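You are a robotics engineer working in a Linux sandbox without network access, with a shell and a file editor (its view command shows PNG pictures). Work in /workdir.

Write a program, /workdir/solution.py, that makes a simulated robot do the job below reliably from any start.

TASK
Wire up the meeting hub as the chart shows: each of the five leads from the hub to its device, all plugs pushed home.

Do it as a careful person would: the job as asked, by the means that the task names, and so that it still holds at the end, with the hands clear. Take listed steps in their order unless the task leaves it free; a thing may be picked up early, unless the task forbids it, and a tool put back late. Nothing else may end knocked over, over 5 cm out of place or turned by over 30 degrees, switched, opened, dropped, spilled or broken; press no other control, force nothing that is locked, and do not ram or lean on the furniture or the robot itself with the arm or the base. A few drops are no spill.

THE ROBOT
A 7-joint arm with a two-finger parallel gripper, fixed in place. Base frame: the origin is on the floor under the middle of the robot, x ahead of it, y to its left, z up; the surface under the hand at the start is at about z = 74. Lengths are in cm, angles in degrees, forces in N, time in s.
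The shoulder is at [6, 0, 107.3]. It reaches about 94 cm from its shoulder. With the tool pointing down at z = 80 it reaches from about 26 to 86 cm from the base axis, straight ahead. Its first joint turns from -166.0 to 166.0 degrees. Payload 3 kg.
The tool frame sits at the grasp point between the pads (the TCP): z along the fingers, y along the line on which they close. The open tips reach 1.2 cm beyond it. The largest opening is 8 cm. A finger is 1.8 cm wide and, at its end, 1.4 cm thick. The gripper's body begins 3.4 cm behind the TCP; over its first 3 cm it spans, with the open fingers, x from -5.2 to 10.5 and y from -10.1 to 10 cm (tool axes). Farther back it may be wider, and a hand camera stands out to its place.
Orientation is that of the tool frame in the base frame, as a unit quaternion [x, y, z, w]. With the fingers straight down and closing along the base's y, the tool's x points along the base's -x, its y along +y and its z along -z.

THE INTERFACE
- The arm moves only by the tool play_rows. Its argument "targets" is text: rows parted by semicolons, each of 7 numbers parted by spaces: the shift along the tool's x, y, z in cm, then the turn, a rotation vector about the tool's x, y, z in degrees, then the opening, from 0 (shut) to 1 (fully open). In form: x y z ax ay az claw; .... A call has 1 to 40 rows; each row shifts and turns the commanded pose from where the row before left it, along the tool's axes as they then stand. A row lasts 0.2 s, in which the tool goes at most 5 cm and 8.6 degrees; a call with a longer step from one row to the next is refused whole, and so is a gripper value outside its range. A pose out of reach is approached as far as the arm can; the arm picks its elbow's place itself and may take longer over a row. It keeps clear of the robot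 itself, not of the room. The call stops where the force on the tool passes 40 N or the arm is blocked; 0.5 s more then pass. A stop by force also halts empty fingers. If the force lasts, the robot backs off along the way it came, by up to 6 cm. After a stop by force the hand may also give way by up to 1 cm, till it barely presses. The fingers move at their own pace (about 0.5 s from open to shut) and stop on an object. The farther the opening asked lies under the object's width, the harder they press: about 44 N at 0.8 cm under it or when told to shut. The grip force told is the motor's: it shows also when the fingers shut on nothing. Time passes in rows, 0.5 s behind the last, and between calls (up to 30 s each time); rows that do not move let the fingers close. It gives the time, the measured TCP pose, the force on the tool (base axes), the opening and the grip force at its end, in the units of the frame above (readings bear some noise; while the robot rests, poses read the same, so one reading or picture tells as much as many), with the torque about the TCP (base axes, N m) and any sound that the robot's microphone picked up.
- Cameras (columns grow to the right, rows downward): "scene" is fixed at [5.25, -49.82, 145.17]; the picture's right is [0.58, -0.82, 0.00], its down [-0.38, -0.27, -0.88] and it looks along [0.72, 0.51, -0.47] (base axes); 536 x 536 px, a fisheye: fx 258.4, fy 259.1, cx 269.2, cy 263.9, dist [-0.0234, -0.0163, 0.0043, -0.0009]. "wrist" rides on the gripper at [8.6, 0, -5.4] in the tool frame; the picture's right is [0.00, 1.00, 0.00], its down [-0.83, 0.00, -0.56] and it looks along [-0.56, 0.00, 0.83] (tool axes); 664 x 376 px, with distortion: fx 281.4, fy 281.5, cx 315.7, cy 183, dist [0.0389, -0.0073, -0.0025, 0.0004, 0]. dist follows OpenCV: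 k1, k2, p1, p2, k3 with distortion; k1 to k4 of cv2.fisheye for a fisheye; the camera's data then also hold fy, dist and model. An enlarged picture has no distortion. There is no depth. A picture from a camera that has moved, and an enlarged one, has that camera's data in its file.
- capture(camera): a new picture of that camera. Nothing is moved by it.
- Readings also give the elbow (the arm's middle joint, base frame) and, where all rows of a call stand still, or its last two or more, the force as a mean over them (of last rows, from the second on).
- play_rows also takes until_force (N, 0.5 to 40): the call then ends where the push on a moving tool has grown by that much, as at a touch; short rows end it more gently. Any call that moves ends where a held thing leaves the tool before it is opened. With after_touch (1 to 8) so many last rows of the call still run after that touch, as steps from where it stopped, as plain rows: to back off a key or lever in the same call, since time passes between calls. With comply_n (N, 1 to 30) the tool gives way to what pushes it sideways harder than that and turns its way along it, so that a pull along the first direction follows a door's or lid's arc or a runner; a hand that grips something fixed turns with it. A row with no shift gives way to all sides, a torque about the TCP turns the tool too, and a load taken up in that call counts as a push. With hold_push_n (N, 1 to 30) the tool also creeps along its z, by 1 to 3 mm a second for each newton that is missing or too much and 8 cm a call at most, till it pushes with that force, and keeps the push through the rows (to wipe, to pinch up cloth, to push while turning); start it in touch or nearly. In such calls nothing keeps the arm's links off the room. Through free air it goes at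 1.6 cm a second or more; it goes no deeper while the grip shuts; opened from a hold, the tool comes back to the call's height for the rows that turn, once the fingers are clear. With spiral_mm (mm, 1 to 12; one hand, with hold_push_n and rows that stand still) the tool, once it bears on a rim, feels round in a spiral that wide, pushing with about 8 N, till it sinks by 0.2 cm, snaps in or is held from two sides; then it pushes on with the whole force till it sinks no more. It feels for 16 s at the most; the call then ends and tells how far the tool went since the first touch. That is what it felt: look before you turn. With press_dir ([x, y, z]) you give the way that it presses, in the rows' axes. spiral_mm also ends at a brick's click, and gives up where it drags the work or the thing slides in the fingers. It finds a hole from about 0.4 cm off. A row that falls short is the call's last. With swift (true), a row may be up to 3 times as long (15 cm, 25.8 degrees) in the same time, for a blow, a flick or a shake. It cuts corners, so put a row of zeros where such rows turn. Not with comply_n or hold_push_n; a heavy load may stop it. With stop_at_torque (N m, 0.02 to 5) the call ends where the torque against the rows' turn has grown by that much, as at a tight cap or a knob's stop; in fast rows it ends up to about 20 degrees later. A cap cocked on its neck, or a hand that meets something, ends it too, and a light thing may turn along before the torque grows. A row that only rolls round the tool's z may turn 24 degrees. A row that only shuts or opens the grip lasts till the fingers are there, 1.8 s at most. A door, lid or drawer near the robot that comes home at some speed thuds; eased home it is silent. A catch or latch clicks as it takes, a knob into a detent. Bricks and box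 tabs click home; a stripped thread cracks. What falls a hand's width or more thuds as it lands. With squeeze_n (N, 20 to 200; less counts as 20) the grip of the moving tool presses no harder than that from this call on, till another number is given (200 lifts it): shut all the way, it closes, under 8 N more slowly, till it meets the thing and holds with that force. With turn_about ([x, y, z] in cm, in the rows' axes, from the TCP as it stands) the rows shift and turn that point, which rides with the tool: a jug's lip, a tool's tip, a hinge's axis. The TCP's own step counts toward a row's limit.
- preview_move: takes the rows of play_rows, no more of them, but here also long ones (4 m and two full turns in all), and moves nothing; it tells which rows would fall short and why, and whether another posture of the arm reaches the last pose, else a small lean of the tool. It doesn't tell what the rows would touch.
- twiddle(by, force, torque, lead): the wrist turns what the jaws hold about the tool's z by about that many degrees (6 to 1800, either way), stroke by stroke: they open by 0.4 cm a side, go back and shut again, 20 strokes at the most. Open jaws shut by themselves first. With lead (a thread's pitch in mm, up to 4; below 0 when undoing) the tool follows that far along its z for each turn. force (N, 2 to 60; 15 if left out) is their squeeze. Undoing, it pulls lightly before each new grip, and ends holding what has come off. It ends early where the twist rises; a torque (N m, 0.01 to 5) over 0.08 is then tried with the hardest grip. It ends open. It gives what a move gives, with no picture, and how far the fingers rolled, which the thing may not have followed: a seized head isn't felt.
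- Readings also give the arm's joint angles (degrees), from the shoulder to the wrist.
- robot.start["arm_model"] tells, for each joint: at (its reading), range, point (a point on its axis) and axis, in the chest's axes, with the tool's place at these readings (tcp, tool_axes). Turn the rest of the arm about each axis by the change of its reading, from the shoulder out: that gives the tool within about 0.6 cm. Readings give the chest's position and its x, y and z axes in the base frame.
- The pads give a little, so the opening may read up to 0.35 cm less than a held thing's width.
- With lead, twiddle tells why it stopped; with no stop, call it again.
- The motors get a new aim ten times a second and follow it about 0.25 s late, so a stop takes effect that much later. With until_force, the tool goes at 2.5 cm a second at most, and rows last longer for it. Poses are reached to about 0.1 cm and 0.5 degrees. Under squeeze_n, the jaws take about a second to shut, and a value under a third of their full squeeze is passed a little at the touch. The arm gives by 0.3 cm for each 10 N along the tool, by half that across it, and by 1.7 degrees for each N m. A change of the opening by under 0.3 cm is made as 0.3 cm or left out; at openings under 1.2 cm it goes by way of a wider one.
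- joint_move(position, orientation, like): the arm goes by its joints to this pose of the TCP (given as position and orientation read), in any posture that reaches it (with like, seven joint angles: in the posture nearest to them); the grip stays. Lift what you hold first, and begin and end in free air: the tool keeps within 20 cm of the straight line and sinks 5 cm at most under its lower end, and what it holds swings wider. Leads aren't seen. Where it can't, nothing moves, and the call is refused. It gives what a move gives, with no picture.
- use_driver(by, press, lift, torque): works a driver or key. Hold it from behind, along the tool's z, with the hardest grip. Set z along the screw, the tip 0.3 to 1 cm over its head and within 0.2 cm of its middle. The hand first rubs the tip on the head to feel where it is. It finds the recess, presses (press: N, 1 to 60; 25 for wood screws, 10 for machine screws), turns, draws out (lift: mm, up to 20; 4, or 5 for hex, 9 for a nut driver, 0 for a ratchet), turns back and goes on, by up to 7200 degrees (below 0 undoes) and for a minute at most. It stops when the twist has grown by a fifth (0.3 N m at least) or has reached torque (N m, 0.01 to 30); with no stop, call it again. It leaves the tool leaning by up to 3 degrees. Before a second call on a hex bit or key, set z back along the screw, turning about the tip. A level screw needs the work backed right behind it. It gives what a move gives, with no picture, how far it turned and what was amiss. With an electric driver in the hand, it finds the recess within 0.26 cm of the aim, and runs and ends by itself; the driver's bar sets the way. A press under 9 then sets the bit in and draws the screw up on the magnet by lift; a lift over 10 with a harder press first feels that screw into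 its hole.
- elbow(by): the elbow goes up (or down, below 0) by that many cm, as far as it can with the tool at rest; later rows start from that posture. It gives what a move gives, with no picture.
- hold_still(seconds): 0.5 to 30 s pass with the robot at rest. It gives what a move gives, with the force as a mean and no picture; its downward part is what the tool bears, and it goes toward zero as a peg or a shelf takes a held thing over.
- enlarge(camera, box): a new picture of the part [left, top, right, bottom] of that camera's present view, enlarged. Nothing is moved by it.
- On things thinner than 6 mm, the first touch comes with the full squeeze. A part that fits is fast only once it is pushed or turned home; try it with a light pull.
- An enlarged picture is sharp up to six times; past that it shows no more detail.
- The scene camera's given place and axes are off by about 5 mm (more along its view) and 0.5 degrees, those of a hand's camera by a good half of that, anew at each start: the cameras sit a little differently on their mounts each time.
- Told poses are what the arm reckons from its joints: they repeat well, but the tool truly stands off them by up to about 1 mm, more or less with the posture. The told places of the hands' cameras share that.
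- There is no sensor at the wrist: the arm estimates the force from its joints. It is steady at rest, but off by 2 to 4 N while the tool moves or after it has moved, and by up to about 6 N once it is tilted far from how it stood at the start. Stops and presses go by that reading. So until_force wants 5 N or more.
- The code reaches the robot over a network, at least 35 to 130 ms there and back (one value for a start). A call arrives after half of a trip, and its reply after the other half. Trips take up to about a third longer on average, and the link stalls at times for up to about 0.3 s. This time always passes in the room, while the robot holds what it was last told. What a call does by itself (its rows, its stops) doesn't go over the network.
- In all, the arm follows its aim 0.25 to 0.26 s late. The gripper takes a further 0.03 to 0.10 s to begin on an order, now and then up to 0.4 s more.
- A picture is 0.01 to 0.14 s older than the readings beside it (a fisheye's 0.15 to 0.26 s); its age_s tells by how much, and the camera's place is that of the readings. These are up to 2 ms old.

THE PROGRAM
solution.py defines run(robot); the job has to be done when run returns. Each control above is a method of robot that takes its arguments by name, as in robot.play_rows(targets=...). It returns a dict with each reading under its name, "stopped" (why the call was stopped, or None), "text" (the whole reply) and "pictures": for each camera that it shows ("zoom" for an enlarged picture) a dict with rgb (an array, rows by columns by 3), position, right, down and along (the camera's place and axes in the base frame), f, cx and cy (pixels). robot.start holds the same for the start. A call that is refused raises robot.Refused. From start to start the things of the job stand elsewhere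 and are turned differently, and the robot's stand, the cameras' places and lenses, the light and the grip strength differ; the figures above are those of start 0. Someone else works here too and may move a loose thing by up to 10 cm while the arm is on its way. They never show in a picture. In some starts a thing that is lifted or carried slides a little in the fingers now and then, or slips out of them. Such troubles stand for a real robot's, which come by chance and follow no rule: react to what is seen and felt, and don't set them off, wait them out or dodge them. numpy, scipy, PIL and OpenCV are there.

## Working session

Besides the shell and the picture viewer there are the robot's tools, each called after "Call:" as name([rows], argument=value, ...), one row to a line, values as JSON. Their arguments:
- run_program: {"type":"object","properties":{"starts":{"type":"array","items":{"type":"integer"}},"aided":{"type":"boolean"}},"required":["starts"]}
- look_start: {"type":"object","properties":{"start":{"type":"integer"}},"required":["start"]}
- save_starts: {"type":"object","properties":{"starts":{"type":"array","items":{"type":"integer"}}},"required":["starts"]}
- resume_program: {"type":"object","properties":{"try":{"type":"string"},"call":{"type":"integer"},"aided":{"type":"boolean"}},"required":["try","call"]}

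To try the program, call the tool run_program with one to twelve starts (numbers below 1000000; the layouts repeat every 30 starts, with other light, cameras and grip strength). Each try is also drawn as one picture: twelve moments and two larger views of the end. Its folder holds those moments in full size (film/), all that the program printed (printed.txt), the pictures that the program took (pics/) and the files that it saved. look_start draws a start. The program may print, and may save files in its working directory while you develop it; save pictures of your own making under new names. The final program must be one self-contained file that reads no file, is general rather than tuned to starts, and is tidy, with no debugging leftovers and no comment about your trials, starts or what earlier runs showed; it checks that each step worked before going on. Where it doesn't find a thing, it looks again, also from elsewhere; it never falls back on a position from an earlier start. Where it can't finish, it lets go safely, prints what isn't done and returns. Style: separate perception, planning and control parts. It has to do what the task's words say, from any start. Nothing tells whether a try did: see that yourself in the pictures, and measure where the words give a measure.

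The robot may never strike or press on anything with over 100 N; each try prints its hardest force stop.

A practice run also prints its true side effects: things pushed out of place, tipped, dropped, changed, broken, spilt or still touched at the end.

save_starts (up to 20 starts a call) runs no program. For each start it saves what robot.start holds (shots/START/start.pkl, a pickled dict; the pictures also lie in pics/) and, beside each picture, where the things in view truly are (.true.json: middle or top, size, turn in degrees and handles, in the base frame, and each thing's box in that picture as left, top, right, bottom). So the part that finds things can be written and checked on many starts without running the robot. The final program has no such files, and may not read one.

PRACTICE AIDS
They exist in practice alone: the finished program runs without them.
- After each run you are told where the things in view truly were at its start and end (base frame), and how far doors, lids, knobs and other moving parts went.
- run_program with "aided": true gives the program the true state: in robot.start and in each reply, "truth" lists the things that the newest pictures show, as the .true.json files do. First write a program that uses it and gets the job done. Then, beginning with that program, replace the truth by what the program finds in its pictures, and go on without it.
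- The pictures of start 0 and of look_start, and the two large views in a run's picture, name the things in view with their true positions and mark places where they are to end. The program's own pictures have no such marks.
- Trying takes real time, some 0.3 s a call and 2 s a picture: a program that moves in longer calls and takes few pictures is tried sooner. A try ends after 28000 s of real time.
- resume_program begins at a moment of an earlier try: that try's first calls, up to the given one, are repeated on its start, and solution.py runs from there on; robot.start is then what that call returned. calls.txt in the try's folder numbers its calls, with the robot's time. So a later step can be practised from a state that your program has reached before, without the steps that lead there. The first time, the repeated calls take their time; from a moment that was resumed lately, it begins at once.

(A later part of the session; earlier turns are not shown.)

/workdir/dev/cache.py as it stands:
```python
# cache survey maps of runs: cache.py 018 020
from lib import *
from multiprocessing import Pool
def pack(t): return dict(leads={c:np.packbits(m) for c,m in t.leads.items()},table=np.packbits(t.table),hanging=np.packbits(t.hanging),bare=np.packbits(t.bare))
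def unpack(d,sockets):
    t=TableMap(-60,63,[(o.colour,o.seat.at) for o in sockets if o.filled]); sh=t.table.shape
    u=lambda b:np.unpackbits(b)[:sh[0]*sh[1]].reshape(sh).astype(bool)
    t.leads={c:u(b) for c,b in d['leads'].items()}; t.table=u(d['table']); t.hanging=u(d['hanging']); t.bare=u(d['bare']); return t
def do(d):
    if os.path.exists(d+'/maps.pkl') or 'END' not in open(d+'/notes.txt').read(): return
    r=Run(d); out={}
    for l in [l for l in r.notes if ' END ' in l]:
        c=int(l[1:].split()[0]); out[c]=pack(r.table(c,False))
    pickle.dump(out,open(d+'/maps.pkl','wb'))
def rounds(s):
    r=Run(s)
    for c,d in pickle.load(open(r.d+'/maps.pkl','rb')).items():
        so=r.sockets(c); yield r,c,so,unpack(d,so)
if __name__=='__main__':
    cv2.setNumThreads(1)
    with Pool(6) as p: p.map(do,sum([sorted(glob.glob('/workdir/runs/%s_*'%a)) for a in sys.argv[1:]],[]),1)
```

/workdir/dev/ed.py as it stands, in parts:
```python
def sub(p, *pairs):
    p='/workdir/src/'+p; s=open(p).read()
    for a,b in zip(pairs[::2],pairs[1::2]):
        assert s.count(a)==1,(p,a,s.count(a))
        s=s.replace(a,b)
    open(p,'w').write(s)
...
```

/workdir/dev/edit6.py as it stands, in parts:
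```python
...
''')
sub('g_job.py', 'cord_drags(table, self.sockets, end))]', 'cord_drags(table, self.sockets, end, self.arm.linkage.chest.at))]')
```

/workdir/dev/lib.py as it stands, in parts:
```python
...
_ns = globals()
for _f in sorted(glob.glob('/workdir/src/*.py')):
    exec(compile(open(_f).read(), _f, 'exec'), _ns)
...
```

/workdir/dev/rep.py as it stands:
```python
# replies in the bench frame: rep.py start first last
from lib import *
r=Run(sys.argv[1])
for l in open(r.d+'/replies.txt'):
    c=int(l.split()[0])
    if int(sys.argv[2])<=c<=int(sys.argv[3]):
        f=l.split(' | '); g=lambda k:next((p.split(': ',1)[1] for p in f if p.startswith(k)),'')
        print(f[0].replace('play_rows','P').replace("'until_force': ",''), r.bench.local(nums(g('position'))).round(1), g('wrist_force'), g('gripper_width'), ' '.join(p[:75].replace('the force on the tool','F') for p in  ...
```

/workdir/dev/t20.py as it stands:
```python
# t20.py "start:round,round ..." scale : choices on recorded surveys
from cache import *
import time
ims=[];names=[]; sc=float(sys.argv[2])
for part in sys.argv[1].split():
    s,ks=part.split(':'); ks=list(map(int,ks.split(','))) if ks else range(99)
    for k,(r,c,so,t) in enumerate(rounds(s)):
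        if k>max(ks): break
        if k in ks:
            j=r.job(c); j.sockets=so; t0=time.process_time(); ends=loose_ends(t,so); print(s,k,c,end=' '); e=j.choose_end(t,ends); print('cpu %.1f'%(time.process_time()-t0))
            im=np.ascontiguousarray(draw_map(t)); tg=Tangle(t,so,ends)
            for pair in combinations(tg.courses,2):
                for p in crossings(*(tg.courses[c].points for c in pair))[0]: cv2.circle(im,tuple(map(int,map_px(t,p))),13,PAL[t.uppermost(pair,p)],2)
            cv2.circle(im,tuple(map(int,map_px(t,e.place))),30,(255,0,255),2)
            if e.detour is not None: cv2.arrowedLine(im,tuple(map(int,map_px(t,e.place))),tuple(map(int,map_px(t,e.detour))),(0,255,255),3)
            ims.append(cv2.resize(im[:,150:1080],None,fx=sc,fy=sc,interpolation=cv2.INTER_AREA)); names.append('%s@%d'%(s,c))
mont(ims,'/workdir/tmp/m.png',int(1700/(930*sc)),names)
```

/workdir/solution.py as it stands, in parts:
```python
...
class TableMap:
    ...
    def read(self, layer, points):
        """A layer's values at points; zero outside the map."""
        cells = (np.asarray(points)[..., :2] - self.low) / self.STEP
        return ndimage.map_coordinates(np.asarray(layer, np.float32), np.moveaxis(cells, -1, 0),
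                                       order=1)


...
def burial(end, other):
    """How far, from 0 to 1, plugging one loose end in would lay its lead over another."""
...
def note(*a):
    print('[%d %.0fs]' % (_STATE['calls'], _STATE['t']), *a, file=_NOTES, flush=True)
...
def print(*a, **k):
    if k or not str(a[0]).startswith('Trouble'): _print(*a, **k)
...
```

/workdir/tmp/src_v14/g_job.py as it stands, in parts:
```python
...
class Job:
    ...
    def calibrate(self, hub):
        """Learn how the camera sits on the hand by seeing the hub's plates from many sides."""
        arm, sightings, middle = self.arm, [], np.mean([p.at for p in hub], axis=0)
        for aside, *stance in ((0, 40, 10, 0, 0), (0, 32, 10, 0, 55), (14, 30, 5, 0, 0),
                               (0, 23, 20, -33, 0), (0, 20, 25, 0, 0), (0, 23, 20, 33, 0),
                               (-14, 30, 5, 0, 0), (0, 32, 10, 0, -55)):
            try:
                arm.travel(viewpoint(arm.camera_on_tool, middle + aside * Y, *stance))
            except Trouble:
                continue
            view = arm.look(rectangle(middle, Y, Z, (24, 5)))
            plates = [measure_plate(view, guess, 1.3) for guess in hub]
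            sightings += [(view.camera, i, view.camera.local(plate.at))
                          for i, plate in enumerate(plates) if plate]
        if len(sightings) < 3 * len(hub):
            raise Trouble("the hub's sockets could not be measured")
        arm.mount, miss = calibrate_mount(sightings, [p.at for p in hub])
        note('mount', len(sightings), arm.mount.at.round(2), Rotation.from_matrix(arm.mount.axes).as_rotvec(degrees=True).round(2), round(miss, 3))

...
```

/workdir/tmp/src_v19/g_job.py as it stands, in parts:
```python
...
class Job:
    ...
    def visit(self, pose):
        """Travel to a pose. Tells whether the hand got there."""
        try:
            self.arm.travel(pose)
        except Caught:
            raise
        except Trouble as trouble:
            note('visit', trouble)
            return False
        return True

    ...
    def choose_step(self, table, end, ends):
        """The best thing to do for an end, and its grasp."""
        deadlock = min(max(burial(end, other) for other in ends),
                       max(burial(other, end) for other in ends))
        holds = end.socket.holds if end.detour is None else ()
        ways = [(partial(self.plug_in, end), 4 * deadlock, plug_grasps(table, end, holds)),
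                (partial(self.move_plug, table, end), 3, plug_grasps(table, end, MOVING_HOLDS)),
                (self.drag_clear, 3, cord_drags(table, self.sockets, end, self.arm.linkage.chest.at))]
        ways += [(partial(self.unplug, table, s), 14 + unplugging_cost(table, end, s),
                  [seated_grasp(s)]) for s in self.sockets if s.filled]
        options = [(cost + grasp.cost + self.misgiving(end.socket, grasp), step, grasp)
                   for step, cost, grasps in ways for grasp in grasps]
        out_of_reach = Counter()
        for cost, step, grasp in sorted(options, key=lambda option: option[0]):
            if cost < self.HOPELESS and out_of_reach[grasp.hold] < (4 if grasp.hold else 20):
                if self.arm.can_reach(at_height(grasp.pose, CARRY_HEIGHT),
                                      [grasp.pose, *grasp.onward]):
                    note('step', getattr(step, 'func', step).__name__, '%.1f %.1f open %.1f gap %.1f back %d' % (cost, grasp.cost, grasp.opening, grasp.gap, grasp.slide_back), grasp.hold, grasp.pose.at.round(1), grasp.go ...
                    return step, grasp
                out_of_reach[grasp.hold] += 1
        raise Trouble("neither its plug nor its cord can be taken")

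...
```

View /workdir/tmp/m.png

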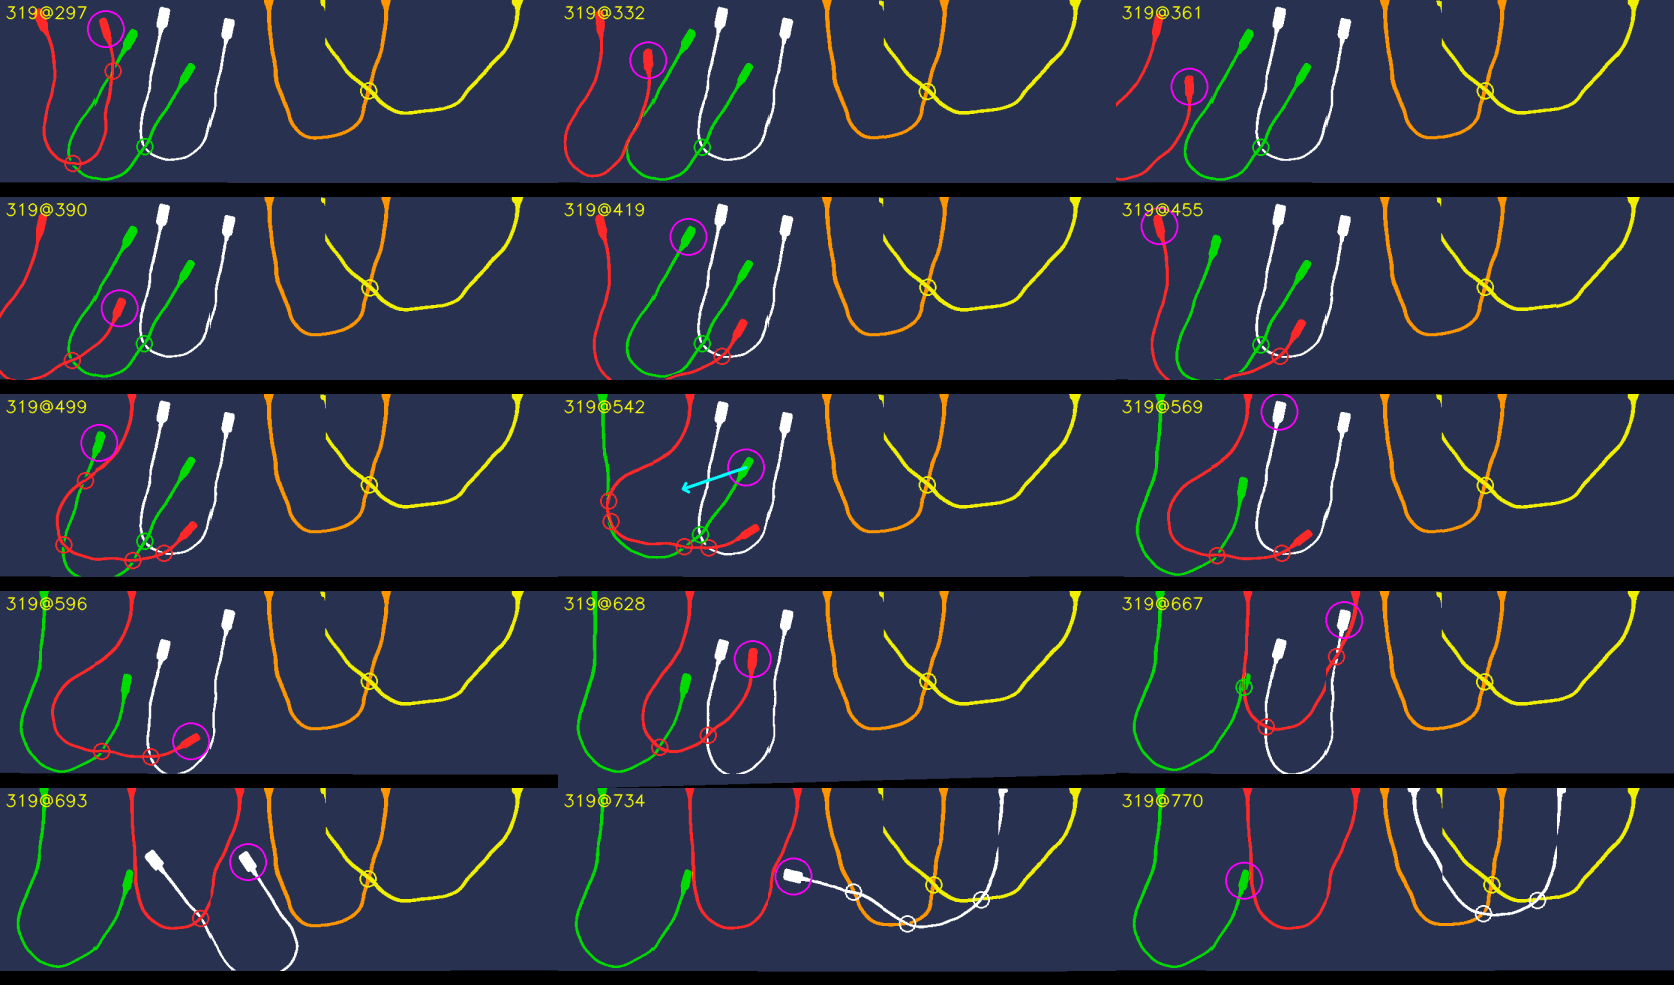

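```bash
cd /workdir/dev; awk -F'[][ ]' '$2>=390 && $2<=490' ../runs/021_start302/notes.txt | cut -c1-210; python rep.py 302 408 414 | cut -c1-260; python rep.py 302 466 470 | cut -c1-330; echo; awk -F'[][ ]' '$2>=505 && $2<=570' ../runs/021_start318/notes.txt | cut -c1-210; echo;  awk -F'[][ ]' '$2>=488 && $2<=520' ../runs/021_start320/notes.txt | cut -c1-210; python rep.py 320 496 502 | cut -c1-260
```

```text
[391 607s] tangle g<r-+ w<r+ y<o+ w<g+- | wD 3.9 wH 9.1 gH 18.8
[394 612s] END the white lead at its device [-20.3   8.4   0.5] -5 1101101101
[394 612s] step plug_in 0.0 0.0 open 3.3 gap 0.0 back 1 Hold(lean=28, setback=2.85, cost=0.0) [-21.6   8.5   1.5] None 0
[402 630s] grip 1.61 [-0.05 -0.01  0.03] [-1.3  1.2 -1.6] [-66.3, 58.2, 62.4, 150.1, -132.3, 51.7, 106.7]
[412 651s] TROUBLE stopped in row 5: the force on the tool changed by as much as was asked
[430 687s] tangle r<g+- w<r+ o<g+ o<w+ y<o+ w<g+ | wH 2.6 wD 14.8 gH 21.8
[432 689s] END the white lead at the hub [-1.8 19.1  0.5] None 1101101101
[432 689s] step drag_clear 10.3 7.3 open 1.5 gap 0.0 back 0 None [-6.3 18.1  1.2] [-11.4  17.4   1.2] 0
[441 706s] grip 0.31 [-0.   -0.04  0.01] [-0.7  0.1 -2. ] [19.2, 38.6, 0.5, 115.4, -0.6, 26.0, 3.9]
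[456 727s] tangle r<g+- w<r+ o<g+ o<w+ y<o+ w<g+ | wH 2.0 wD 14.8 gH 18.3
[459 732s] END the white lead at the hub [-6.9 18.2  0.5] 12 1101101101
[459 732s] step plug_in 1.0 0.8 open 3.3 gap 0.0 back 1 Hold(lean=28, setback=2.85, cost=0.8) [-8.2 17.9  1.5] None 0
[468 750s] grip 1.61 [-0.03 -0.    0.02] [-1.3  0.  -2.1] [29.6, 39.5, -7.7, 132.6, 2.3, -19.1, 10.2]
[469 752s] TROUBLE stopped in row 8: the held thing left the tool
[483 778s] tangle r<g+- w<r+ o<g+ o<w+ y<o+ w<g+ | wH 4.7 wD 14.8 gH 18.2
[486 783s] END the white lead at the hub [-7.8 18.2  0.5] 15 1101101101
[486 783s] step plug_in 3.0 0.8 open 3.3 gap 0.0 back 1 Hold(lean=28, setback=2.85, cost=0.8) [-9.1 17.8  1.5] None 0
408 joint_move {} 1 [-20.    8.6   7.3] [-1.4, 1.1, -1.4] 1.61 
409 joint_move {} 1 [-19.    8.6   7.4] [-0.9, 0.2, -2.2] 1.61 
410 joint_move {} 1 [-17.    8.6   7.6] [-1.3, 0.4, -3.0] 1.61 
411 joint_move {} 1 [-15.    8.6   7.8] [-0.2, 0.1, -2.3] 1.61 
412 P {8} 12 [-12.7  -7.2   7.8] [0.6, 5.3, -2.6] 1.61 stopped in row 5: F changed by as much as was asked; th
413 P {8} 2 [-12.8  -7.1   7. ] [-0.5, 5.0, -0.8] 1.61 
414 joint_move {} 1 [-12.7  -7.1   7.8] [-0.2, 4.4, -3.4] 1.61 
466 P {7} 12 [-8.2 18.   1.9] [0.3, 1.0, -0.9] 3.3 
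467 P {6} 10 [-8.3 17.9  1.5] [-0.6, 0.7, -1.4] 3.3 stopped in row 7: F changed by as much as was asked; th
468 P {'squeeze_n': 200} 3 [-8.2 17.9  1.5] [-1.3, 0.0, -2.1] 1.61 
469 P {8} 9 [-9.7 17.6  6.6] [-1.0, 1.1, -1.8] 0.0 stopped in row 8: the held thing left the tool; the commanded pose is now t
470 P {} 3 [-9.7 17.6  6.6] [-0.9, 0.9, -1.9] 1.51 

[505 782s] tangle r<g+-+ o<w-+ w<o+ y<o++ o<y+ y<w+ | rD 8.6
[510 789s] END the red lead at its device [-11.5  34.9   0.6] 4 1011111111
[510 789s] step plug_in 2.5 2.5 open 1.9 gap 0.5 back 1 Hold(lean=28, setback=2.85, cost=0.0) [-12.9  34.8   1.9] None 0
[516 801s] grip 1.1 [0.08 0.04 0.02] [-1.2  0.6  0.3] [113.3, 51.4, -26.5, 106.3, -8.2, 7.1, 58.7]
[526 818s] plate [ 0.02 -0.07 -0.03] [102.7, 38.2, -27.8, 121.1, -2.8, 1.4, 41.1]
[526 818s] fit 0.55
[526 818s] held [-0.01 -0.05  0.1 ] [-0.4 -5.6  0.1] 1.1
[526 818s] TROUBLE the plug is held too short for this socket
[549 858s] tangle r<g+ o<w-+ w<o+ y<o++ o<y+ y<w+ | rD 2.3
[552 863s] END the red lead at its device [-5.9 19.7  0.6] -14 1011111111
[552 863s] step plug_in 0.0 0.0 open 2.8 gap 0.0 back 1 Hold(lean=28, setback=2.85, cost=0.0) [-7.2 20.   1.5] None 0
[561 879s] grip 1.1 [-0.02  0.05  0.05] [ 0.4 -0.9 -0.8] [106.6, 49.5, -30.9, 114.5, -5.3, 4.7, 62.9]

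[488 732s] tangle r<g+- g<r- w<o+ o<y- w<y- | rD 1.8
[492 738s] END the red lead at its device [-12.1  31.3   0.6] 30 1011111111
[492 738s] step plug_in 2.0 2.0 open 2.8 gap 0.5 back 1 Hold(lean=28, setback=2.85, cost=0.0) [-13.3  30.6   1.9] None 0
[498 750s] grip 1.1 [-0.02 -0.01 -0.01] [ 1.8 -1.5  2. ] [94.9, 45.1, -10.1, 117.0, -1.6, -9.0, 16.3]
[499 751s] TROUBLE stopped in row 3: the force on the tool changed by as much as was asked
[512 776s] tangle r<g+- g<r- w<o+ o<y- w<y- | rD 2.3
[516 783s] END the red lead at its device [-6.5 31.1  0.6] 26 1011111111
[516 783s] step plug_in 0.0 0.0 open 2.8 gap 0.0 back 1 Hold(lean=28, setback=2.85, cost=0.0) [-7.7 30.5  1.5] None 0
496 P {7} 11 [-13.3  30.6   2.2] [3.4, -1.0, -0.5] 2.85 
497 P {7} 3 [-13.4  30.6   1.8] [2.7, -0.7, -0.4] 2.85 
498 P {'squeeze_n': 200} 3 [-13.3  30.6   1.9] [2.3, 0.2, 2.0] 1.1 
499 P {8} 8 [-14.   30.4   2.6] [2.4, 4.8, -1.2] 0.2 stopped in row 3: F changed by as much as was asked; th
500 P {} 3 [-13.9  30.5   2.6] [1.5, 1.1, -0.9] 1.5 
501 P {8} 8 [-14.   30.4  28. ] [2.4, -0.1, 0.3] 1.5 
502 P {} 3 [-14.   30.4  28. ] [2.3, 0.0, 0.3] 8.0 
```

```bash
cd /workdir/dev; timeout 500 python t20.py "302:0,3,6,7,8,9,10,11,12,13,14 320:12,13 318:10,12" 0.6 >/dev/null
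```

```text
(no output)
```

View /workdir/tmp/m.png

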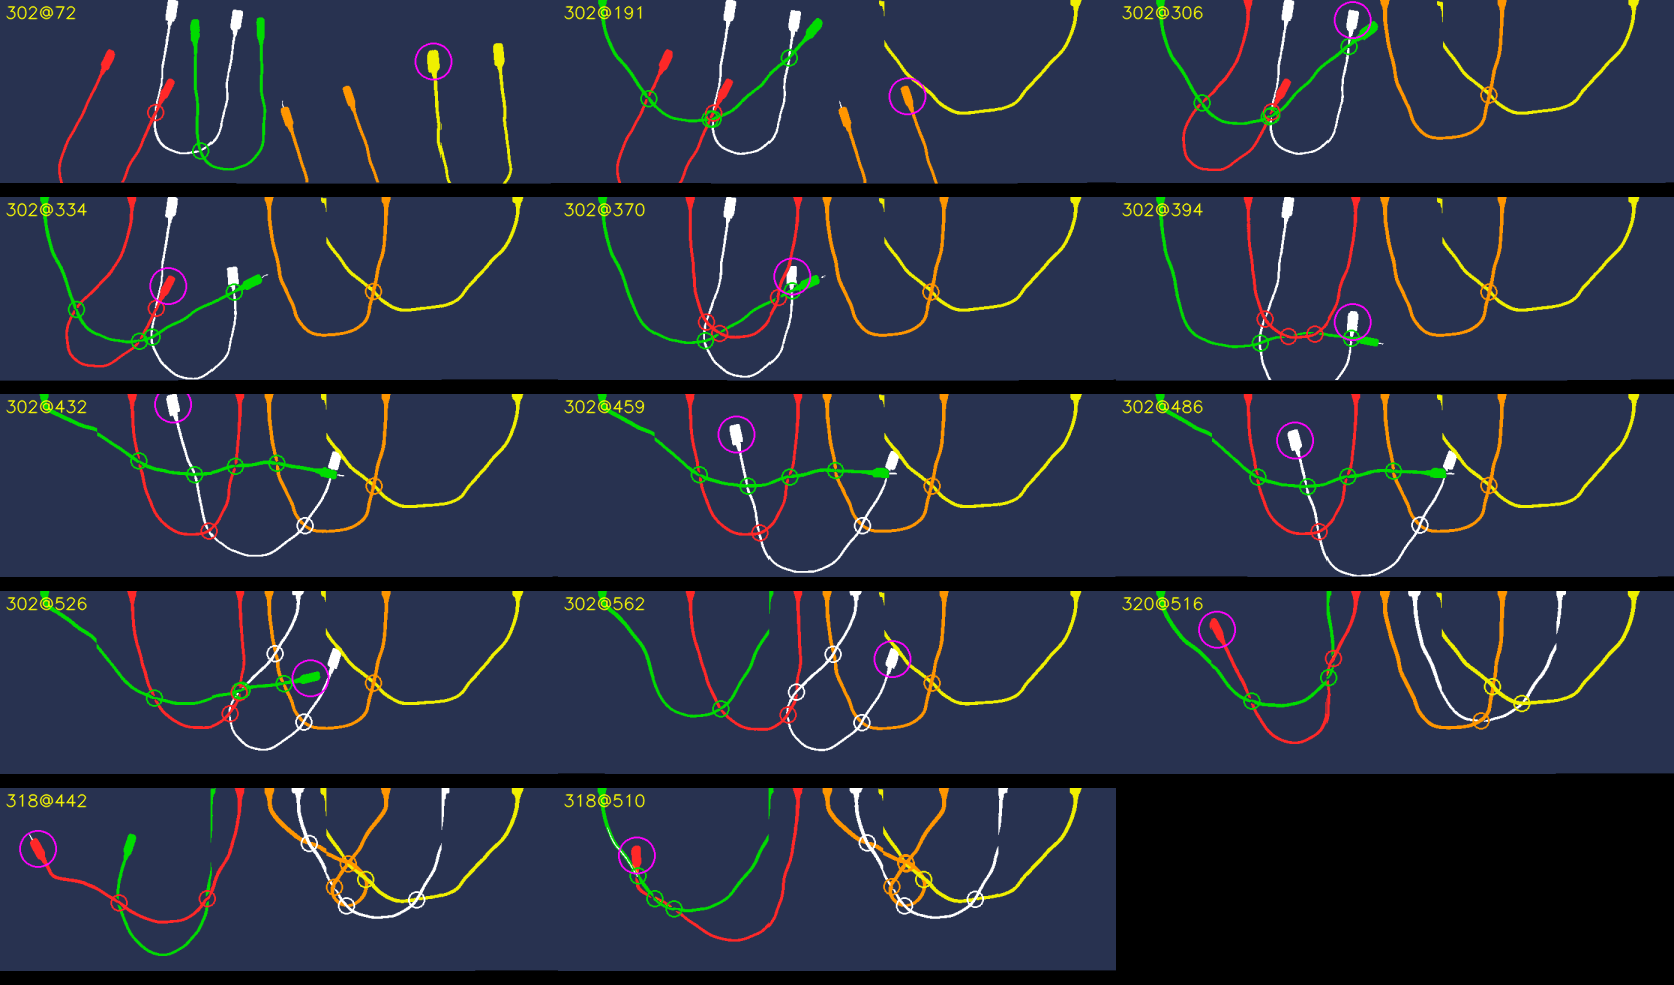

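```bash
cd /workdir; cat > /tmp/e.py <<'EOF'
import sys; sys.path.insert(0,'/workdir/dev')
from ed import *
sub('g_job.py','''                       max(burial(other, end) for other in ends))
        holds''','''                       max(burial(other, end) for other in ends)) / self.attempts[end.socket]
        holds''')
EOF
python /tmp/e.py
cat > dev/final.py <<'EOF'
# builds the final solution.py: src without the development notes
import glob, re, ast
text = ''.join(open(f).read() for f in sorted(glob.glob('/workdir/src/*.py')))
text = ''.join(l for l in text.splitlines(True) if not l.lstrip().startswith('note('))
for a, b in [('''        except Trouble as trouble:
            return False''', '''        except Trouble:
            return False''')]:
    assert text.count(a) == 1, a
    text = text.replace(a, b)
open('/workdir/solution.py', 'w').write(text)
tree = ast.parse(text)
for i, l in enumerate(text.splitlines(), 1):
    if len(l) > 100: print('long', i, len(l), l.strip()[:60])
words = re.findall(r'\w+', text)
for n in ast.walk(tree):
    names = [n.name] if isinstance(n, (ast.FunctionDef, ast.ClassDef)) else [a.asname or a.name for a in n.names] if isinstance(n, (ast.Import, ast.ImportFrom)) else [n.id] if isinstance(n, ast.Name) and isinstance(n.ctx, ast.Store) else [n.attr] if isinstance(n, ast.Attribute) and isinstance(n.ctx, ast.Store) else []
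    for k in names:
        if words.count(k) < 2 and not k.startswith('__'): print('unused', k)
    if isinstance(n, ast.FunctionDef):
        st = {m.id for m in ast.walk(n) if isinstance(m, ast.Name) and isinstance(m.ctx, ast.Store)} | {a.arg for a in n.args.args} | {m.name for m in ast.walk(n) if isinstance(m, ast.ExceptHandler) and m.name}
        ld = {m.id for m in ast.walk(n) if isinstance(m, ast.Name) and isinstance(m.ctx, ast.Load)}
        if st - ld - {'_', 'self'}: print('unused local', n.name, st - ld - {'_', 'self'})
print(len(text.splitlines()), 'lines')
EOF
python dev/final.py; cat src/a_head.py src/b_sockets.py src/c_chart.py
```

```text
long 448 102 for readings, centre in zip(words, (left - 0.33 * length * a
long 665 102 way = np.vstack([self.follow(middle, heading + 180)[:0:-1], 
long 695 101 ball = np.array([turn(Z, a) @ turn(Y, -b) @ X for a in (0, 3
long 738 102 for slides in (product((0, -0.2, 0.2), (0,)), product((0, -0
long 1714 101 gap = gap_of_seated_plug(arm.look(rectangle(seat.at, X, Y, (
long 1961 102 (self.drag_clear, 3, cord_drags(table, self.sockets, end, se
unused local chart_lines {'count'}
unused local chart_labels {'readings'}
unused local calibrate {'miss'}
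2042 lines
"""Wire up the meeting hub as its chart shows.

Lengths are in cm, angles in degrees, forces in N. Once the row of sockets has been found, all
poses are in the bench frame: x into the sockets (0 on their faces), y to the left, z up from
the table top.

Parts: geometry, perception, planning, control, and the job that ties them together.
"""
from collections import Counter, defaultdict
from contextlib import suppress
from dataclasses import dataclass, field, replace
from functools import partial
from itertools import combinations, product

import cv2
import numpy as np
from scipy import ndimage
from scipy.optimize import least_squares, linear_sum_assignment, minimize
from scipy.spatial import ConvexHull, KDTree
from scipy.spatial.transform import Rotation


@dataclass(frozen=True)
class PlugKind:
    width: float
    height: float
    tip: float          # length of the metal tip
    hole: tuple         # width and height of the socket's hole


JACK = PlugKind(1.2, 1.2, 1.4, (0.47, 0.47))
USB = PlugKind(1.7, 1.0, 0.9, (1.32, 0.57))
NETWORK = PlugKind(1.5, 1.3, 1.3, (1.29, 0.90))
LEADS = {"red": JACK, "orange": JACK, "green": JACK, "white": USB, "yellow": NETWORK}
COLOURS = list(LEADS)

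BODY_LENGTH = 3.0       # a plug's moulded body
CORD_WIDTH = 0.45
PLATE = (2.8, 2.0)      # the light plate round a socket
SOCKET_HEIGHT = 3.2     # above the table
TABLE_Z = 74.0          # in the base frame, roughly

X, Y, Z = np.eye(3)


class Trouble(Exception):
    """A step did not work."""


class Caught(Trouble):
    """A force stopped the hand."""


# ======================================================================================
# Geometry
# ======================================================================================

def turn(axis, degrees):
    return Rotation.from_rotvec(np.radians(degrees) * np.asarray(axis, float)).as_matrix()


def direction(heading):
    return turn(Z, heading) @ X


def heading_of(vector):
    return float(np.degrees(np.arctan2(vector[1], vector[0])))


def wrapped(degrees):
    return (degrees + 180.0) % 360.0 - 180.0


def squared(axes):
    """The rotation matrix nearest to three axes that are told with few digits."""
    return Rotation.from_matrix(np.transpose(axes)).as_matrix()


def hand_axes(heading, lean):
    """Tool axes with the fingers down, tipped forward by `lean`, the camera behind them."""
    return turn(Z, heading) @ turn(Y, -lean) @ np.diag([-1.0, 1.0, -1.0])


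@dataclass(frozen=True)
class Pose:
    at: np.ndarray = field(default_factory=lambda: np.zeros(3))
    axes: np.ndarray = field(default_factory=lambda: np.eye(3))

    def __matmul__(self, other):
        return Pose(self.place(other.at), self.axes @ other.axes)

    def inverse(self):
        return Pose(-self.axes.T @ self.at, self.axes.T)

    def place(self, points):
        """Points given in this pose's own axes, in its parent frame."""
        return np.asarray(points, float) @ self.axes.T + self.at

    def local(self, points):
        return (np.asarray(points, float) - self.at) @ self.axes

    def shifted(self, by):
        return Pose(self.at + np.asarray(by, float), self.axes)

    def toward(self, other, share):
        spin = Rotation.from_matrix(self.axes.T @ other.axes).as_rotvec()
        return Pose(self.at + share * (other.at - self.at),
                    self.axes @ Rotation.from_rotvec(share * spin).as_matrix())

    @property
    def heading(self):
        return heading_of(self.axes[:, 0])


def small_pose(numbers):
    """A pose from three shifts and a rotation vector in degrees."""
    return Pose(np.array(numbers[:3], float),
                Rotation.from_rotvec(numbers[3:6], degrees=True).as_matrix())


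@dataclass
class View:
    """A picture with its camera; the camera's axes are right, down and along."""
    rgb: np.ndarray
    camera: Pose
    focal: np.ndarray
    centre: np.ndarray
    distortion: np.ndarray

    @staticmethod
    def of(picture):
        return View(np.asarray(picture["rgb"]),
                    Pose(np.array(picture["position"], float),
                         squared([picture["right"], picture["down"], picture["along"]])),
                    np.array([picture["f"], picture.get("fy", picture["f"])], float),
                    np.array([picture["cx"], picture["cy"]], float) - 0.5,
                    np.array(picture.get("dist", np.zeros(5)), float))

    @property
    def grey(self):
        return self.rgb.astype(np.float32).mean(axis=2)

    def project(self, points):
        """Pixels of points; those beside or behind the camera land far outside the picture."""
        q = self.camera.local(points)
        depth = np.maximum(q[..., 2], 1e-3)
        x, y = np.clip(q[..., 0] / depth, -1.8, 1.8), np.clip(q[..., 1] / depth, -1.8, 1.8)
        k1, k2, p1, p2, k3 = self.distortion
        r2 = x * x + y * y
        gain = 1 + r2 * (k1 + r2 * (k2 + r2 * k3))
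        bent = np.stack([x * gain + 2 * p1 * x * y + p2 * (r2 + 2 * x * x),
                         y * gain + 2 * p2 * x * y + p1 * (r2 + 2 * y * y)], axis=-1)
        return np.where(q[..., 2:] > 1e-3, bent * self.focal + self.centre, -1e4)

    def sees(self, points, margin=2):
        pixels, size = self.project(points), np.array(self.rgb.shape[1::-1])
        return np.all((pixels >= margin) & (pixels <= size - 1 - margin), axis=-1)

    def rays(self, pixels):
        matrix = np.array([[self.focal[0], 0, self.centre[0]], [0, self.focal[1], self.centre[1]],
                           [0, 0, 1]])
        flat = cv2.undistortPoints(np.asarray(pixels, float).reshape(-1, 1, 2), matrix,
                                   self.distortion).reshape(-1, 2)
        return np.column_stack([flat, np.ones(len(flat))]) @ self.camera.axes.T

    def hit(self, pixels, point, normal):
        """Where the pixels' rays meet a plane."""
        rays = self.rays(pixels)
        reach = (np.asarray(point) - self.camera.at) @ normal / (rays @ normal)
        return self.camera.at + rays * reach[:, None]

    def sample(self, image, points):
        """Values of an image of this view at a two-dimensional array of points."""
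        return sample_pixels(image, self.project(points))


def sample_pixels(image, pixels):
    pixels = pixels.astype(np.float32)
    return cv2.remap(image, pixels[..., 0], pixels[..., 1], cv2.INTER_LINEAR,
                     borderMode=cv2.BORDER_REPLICATE)


def patch(centre, right, down, size, step):
    """A grid of points on a rectangle, laid out like a picture's pixels."""
    across, along = (np.arange(-s / 2 + step / 2, s / 2, step) for s in size)
    return centre + across[None, :, None] * right + along[:, None, None] * down


def rectangle(centre, right, down, size):
    signs = np.array([[-1, -1], [1, -1], [1, 1], [-1, 1]]) * np.array(size) / 2
    return centre + signs[:, :1] * right + signs[:, 1:] * down


# ======================================================================================
# Perception: sockets, camera mount and chart
# ======================================================================================

def ordered_corners(quad):
    """Corners of a level quadrilateral in a hand picture, which stands on its head:
    top left, top right, bottom right and bottom left as a person facing it would name them."""
    quad = quad[np.argsort(np.arctan2(*(quad - quad.mean(axis=0)).T[::-1]))]
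    sides = np.roll(quad, -1, axis=0) - quad
    return np.roll(quad, -int(np.argmin(sides[:, 0] / np.linalg.norm(sides, axis=1))), axis=0)


def holed_quadrilaterals(mask, least_area):
    """Corners of the four-sided blobs of a mask that have holes in them."""
    contours, tree = cv2.findContours(mask.astype(np.uint8), cv2.RETR_CCOMP,
                                      cv2.CHAIN_APPROX_NONE)
    for contour, (_, _, child, parent) in zip(contours, tree[0] if contours else []):
        area = cv2.contourArea(contour)
        if parent >= 0 or child < 0 or area < least_area:
            continue
        hull = cv2.convexHull(contour)
        if len(hull) < 4:
            continue
        quad = cv2.approxPolyN(hull, 4).reshape(-1, 2).astype(np.float32)
        if len(quad) == 4 and area > 0.85 * cv2.contourArea(quad):
            yield ordered_corners(quad)


def find_plates(view):
    """Rough poses of the socket plates in a view; a pose's x points into the socket."""
    grey, plates = cv2.GaussianBlur(view.grey, (0, 0), 0.7), []
    for level in (35, 45, 58, 75, 95, 120, 150, 185):
        for quad in holed_quadrilaterals(grey > level, 80):
            top = view.hit(quad[:2], Z * (SOCKET_HEIGHT + PLATE[1] / 2), Z)
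            foot = view.hit(quad[:1:-1], Z * (SOCKET_HEIGHT - PLATE[1] / 2), Z)
            left, right = (top + foot) / 2
            centre, across = (left + right) / 2, left - right
            if (abs(np.linalg.norm(across) - PLATE[0]) < 0.5
                    and np.linalg.norm((top - foot).mean(axis=0)[:2]) < 0.9
                    and view.camera.local(centre)[2] > 0
                    and all(np.linalg.norm(centre - p.at) > 1.5 for p in plates)):
                plates.append(Pose(centre, turn(Z, heading_of(across) - 90)))
    return plates


def line_up(plates):
    """The plates that stand in one row, from left to right, merged and turned with the row. If
    there are too many, those seen most often."""
    places, best = np.array([p.at for p in plates]).reshape(-1, 3), []
    headings = np.array([p.heading for p in plates])
    for first in places:
        for second in places[np.linalg.norm(places - first, axis=1) > 8]:
            heading = heading_of(second - first) - 90
            members = np.flatnonzero((np.abs((places - first) @ direction(heading)) < 1.2)
                                     & (np.abs(wrapped(headings - heading)) < 25))
            if len(members) > len(best):
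                best, rough = members, heading
    if len(best) == 0:
        return []
    axes = row_axes(places[best], rough)
    places = places[best][np.argsort(-places[best] @ axes[:, 1])]
    gaps = np.flatnonzero(np.linalg.norm(np.diff(places, axis=0), axis=1) > 2.5)
    groups = np.split(places, gaps + 1)
    surest = np.argsort([-len(group) for group in groups])[:2 * len(LEADS)]
    return [Pose(np.median(groups[i], axis=0), axes) for i in sorted(surest)]


def row_axes(places, rough_heading):
    """Level axes whose y runs along the line through the places."""
    local = places @ turn(Z, rough_heading)
    slope = np.polyfit(local[:, 1], local[:, 0], 1)[0]
    return turn(Z, rough_heading - np.degrees(np.arctan(slope)))


def edge_offsets(image, pixels, normals, reach):
    """How far along each normal the image falls most steeply, and how steeply."""
    steps = np.arange(-reach - 1, reach + 1.01, 0.5)
    profile = sample_pixels(image, pixels[:, None] + steps[None, :, None] * normals[:, None])
    fall = -ndimage.gaussian_filter1d(profile, 2.0, axis=1, order=1, mode="nearest")
    peak = np.argmax(fall[:, 2:-2], axis=1) + 2
    before, at, after = (fall[np.arange(len(peak)), peak + k] for k in (-1, 0, 1))
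    shift = np.clip((before - after) / np.minimum(2 * (before - 2 * at + after), -1e-9), -1, 1)
    return steps[peak] + 0.5 * shift, at


def fit_outline(view, image, outline, start, spread, reaches):
    """Move a model until its outline lies on the falling edges of an image.

    `outline(numbers)` gives a function that places the outline's points for any numbers, and
    the outward normals in the picture. `spread` tells how far the numbers may be from `start`,
    `reaches` how many pixels each round searches. Gives the numbers and the share of the
    outline that was found.
    """
    numbers = start = np.array(start, float)
    for reach in reaches:
        points, normals = outline(numbers)
        pixels = view.project(points(numbers))
        offsets, steepness = edge_offsets(image, pixels, normals, reach)
        good = view.sees(points(numbers)) & (steepness > 0.3 * np.percentile(steepness, 70))
        weights = np.minimum(steepness / (np.percentile(steepness, 70) + 1e-6), 1)[good]
        edges = pixels + offsets[:, None] * normals

        def misses(trial):
            return ((view.project(points(trial)) - edges) * normals).sum(axis=1)[good]

        def costs(trial):
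            scale = max(0.7, reach / 6)
            robust = scale * np.sqrt(np.log1p((misses(trial) / scale) ** 2))
            return np.r_[weights * robust * np.sign(misses(trial)), (trial - start) / spread]

        numbers = least_squares(costs, numbers, x_scale=spread, max_nfev=15).x
    return numbers, float((np.abs(misses(numbers)) < 1.5).sum() / len(good))


def outward_normals(tangents, pixels):
    normals = tangents[:, ::-1] * [1, -1] / np.linalg.norm(tangents, axis=1, keepdims=True)
    return normals * np.sign((normals * (pixels - pixels.mean(axis=0))).sum(axis=1))[:, None]


def light_rectangle(image, size, border):
    """The column and row at which an image best shows a light rectangle, `size` pixels large,
    with a darker border on all four sides; they are those of the border's top left corner."""
    columns, rows = size
    sides = np.zeros((4, rows + 2 * border, columns + 2 * border), np.float32)
    for turns, side in enumerate(sides):
        strip = np.rot90(side, turns)[:2 * border, border:-border]
        strip[:border], strip[border:] = -1 / strip.size, 1 / strip.size
    contrast = np.array([cv2.matchTemplate(image, side, cv2.TM_CCORR) for side in sides])
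    return np.array(cv2.minMaxLoc(contrast.min(axis=0) + contrast.mean(axis=0))[3])


def measure_plate(view, guess, doubt, depth_doubt=None):
    """The exact pose of the plate that stands within `doubt` of `guess`; None if not seen."""
    right, step, border = -guess.axes[:, 1], 0.05, 0.2
    if not view.sees(rectangle(guess.at, right, -Z, PLATE)).all():
        return None
    grey = view.sample(view.grey, patch(guess.at, right, -Z, np.add(PLATE, 2 * (doubt + border)),
                                        step))
    across, down = step * light_rectangle(np.sqrt(grey), [round(s / step) for s in PLATE],
                                          round(border / step)) - doubt
    guess = guess.shifted(across * right - down * Z)

    corners = rectangle(guess.at, right, -Z, PLATE)
    if not view.sees(corners).all():
        return None
    shares = np.linspace(0.1, 0.9, 12)[:, None]
    sides = list(zip(corners, np.roll(corners, -1, axis=0)))
    rim = np.vstack([a + shares * (b - a) for a, b in sides])
    tangents = np.vstack([np.tile(view.project(b) - view.project(a), (len(shares), 1))
                          for a, b in sides])
    normals = outward_normals(tangents, view.project(rim))
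    reach = max(4.0, 0.15 * view.focal[0] / view.camera.local(guess.at)[2])
    shift, share = fit_outline(view, view.grey,
                               lambda _: (lambda s: rim + guess.axes @ s, normals), np.zeros(3),
                               np.array([depth_doubt or doubt, doubt, doubt]), (reach, 3, 3))
    return guess.shifted(guess.axes @ shift) if share > 0.65 else None


def hole_kind(view, plate):
    """The kind of plug that fits a plate's hole."""
    step = 0.02
    grey = view.sample(view.grey, patch(plate.at, -plate.axes[:, 1], -Z, (2.2, 1.5), step))
    dark = grey < (np.percentile(grey, 1) + np.median(grey)) / 2
    size = np.array([dark.sum(axis=1).max(), dark.sum(axis=0).max()]) * step
    return min(LEADS.values(), key=lambda kind: np.linalg.norm(size - kind.hole))


def calibrate_mount(sightings, places):
    """How the hand camera truly sits, relative to its told pose.

    A sighting is (told camera pose, number of a plate, its middle as that camera saw it).
    Gives the correction and the typical miss in cm.
    """
    def misses(numbers):
        mount, plates = small_pose(numbers), numbers[6:].reshape(-1, 3)
        result = []
        for camera, index, seen in sightings:
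            q = (camera @ mount).local(plates[index])
            result += list(q[:2] - seen[:2] * q[2] / seen[2])
        return np.array(result)

    spread = np.array([0.3, 0.3, 0.4, 0.4, 0.4, 0.4])
    numbers = least_squares(lambda n: np.r_[misses(n) / 0.03, n[:6] / spread],
                            np.r_[np.zeros(6), np.ravel(places)], loss="soft_l1").x
    return small_pose(numbers), float(np.median(np.abs(misses(numbers))))



CHART_HUES = {"red": (-20, 12), "orange": (14, 37), "yellow": (39, 65), "green": (95, 165)}


def hue_of(rgb):
    """Hue in degrees from -60 to 300, so that the reds lie together."""
    return (cv2.cvtColor(np.float32(rgb), cv2.COLOR_RGB2HSV)[..., 0] + 60) % 360 - 60


def word_in(grey, ground):
    """The light word on a dark ground, cut out and scaled so that words can be compared by
    their dot product; None if there is none."""
    if ground.sum() < 50:
        return None
    dark, light = np.percentile(grey[ground], (20, 98))
    ink = ground & (grey > (dark + light) / 2)
    if light < 1.5 * dark or ink.sum() < 20:
        return None
    rows = np.flatnonzero(ink.sum(axis=1) > 0.2 * ink.sum(axis=1).max())
    columns = np.flatnonzero(ink[rows[0]:rows[-1] + 1].sum(axis=0) > 1)
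    if len(columns) == 0:
        return None
    word = cv2.resize(grey[rows[0]:rows[-1] + 1, columns[0]:columns[-1] + 1], (96, 20),
                      interpolation=cv2.INTER_AREA)
    word = cv2.GaussianBlur(word, (0, 0), 1.3).ravel()
    return (word - word.mean()) / (np.linalg.norm(word - word.mean()) + 1e-6)


def socket_label(view, plate):
    """The word printed above a socket's plate."""
    grey = view.sample(view.grey, patch(plate.at + 1.75 * Z, -plate.axes[:, 1], -Z, (4.3, 1.25),
                                        0.02))
    return word_in(grey, np.ones(grey.shape, bool))


def chart_lines(view, region):
    """The two ends, left and right, of each coloured line drawn on light paper. `region` is an
    upright grid of points near the chart, and the ends lie in its plane."""
    rgb = np.float32(view.sample(view.rgb, region))
    hue, value = hue_of(rgb), rgb.max(axis=2)
    saturation = np.ptp(rgb, axis=2) / (value + 1)
    paper = (saturation < 0.25) & (value > 0.6 * np.percentile(value, 95))
    step, lines = np.linalg.norm(region[0, 1] - region[0, 0]), {}
    for colour, (low, high) in CHART_HUES.items():
        mask = np.uint8((hue > low) & (hue < high) & (saturation > 0.42) & (value > 50))
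        mask = cv2.morphologyEx(mask, cv2.MORPH_CLOSE, np.ones((1, int(2.5 / step) | 1)))
        count, labels, stats, _ = cv2.connectedComponentsWithStats(mask)
        for label in np.argsort(-stats[1:, cv2.CC_STAT_WIDTH])[:3] + 1:
            rows, columns = np.nonzero(labels == label)
            length = stats[label, cv2.CC_STAT_WIDTH]
            if length * step < 8:
                continue
            line = np.poly1d(np.polyfit(columns, rows, 1))
            span = np.linspace(columns.min(), columns.max(), 21).astype(int)
            beside = [paper[np.clip(line(span[4:-4]) + k * length, 0, len(paper) - 1).astype(int),
                            span[4:-4]].mean() for k in (-0.07, 0.07)]
            if np.std(rows - line(columns)) < 0.04 * length and np.mean(beside) > 0.5:
                lines[colour] = [region[0, c] - Z * step * line(c) for c in span[[0, -1]]]
                break
    return lines


def chart_labels(view, left, right):
    """The words in the dark fields at the left and the right end of a line on the chart. Each
    is read at many slants, since the chart may lean."""
    length, words = np.linalg.norm(right - left), ([], [])
    along = (right - left) / length
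    for readings, centre in zip(words, (left - 0.33 * length * along, right + 0.33 * length * along)):
        for slant in np.linspace(-0.6, 0.6, 13):
            grey = view.sample(view.grey, patch(centre, along, slant * along - Z,
                                                (0.66 * length, 0.17 * length), length / 400))
            dark = np.uint8(grey < np.mean(np.percentile(grey, (10, 97))))
            contours = cv2.findContours(dark, cv2.RETR_EXTERNAL, cv2.CHAIN_APPROX_SIMPLE)[0]
            ground = np.zeros_like(dark)
            if contours:
                cv2.fillConvexPoly(ground, cv2.convexHull(max(contours, key=cv2.contourArea)), 1)
            word = word_in(grey, cv2.erode(ground, np.ones((9, 9))) > 0)
            readings += [] if word is None else [word]
    return words
```

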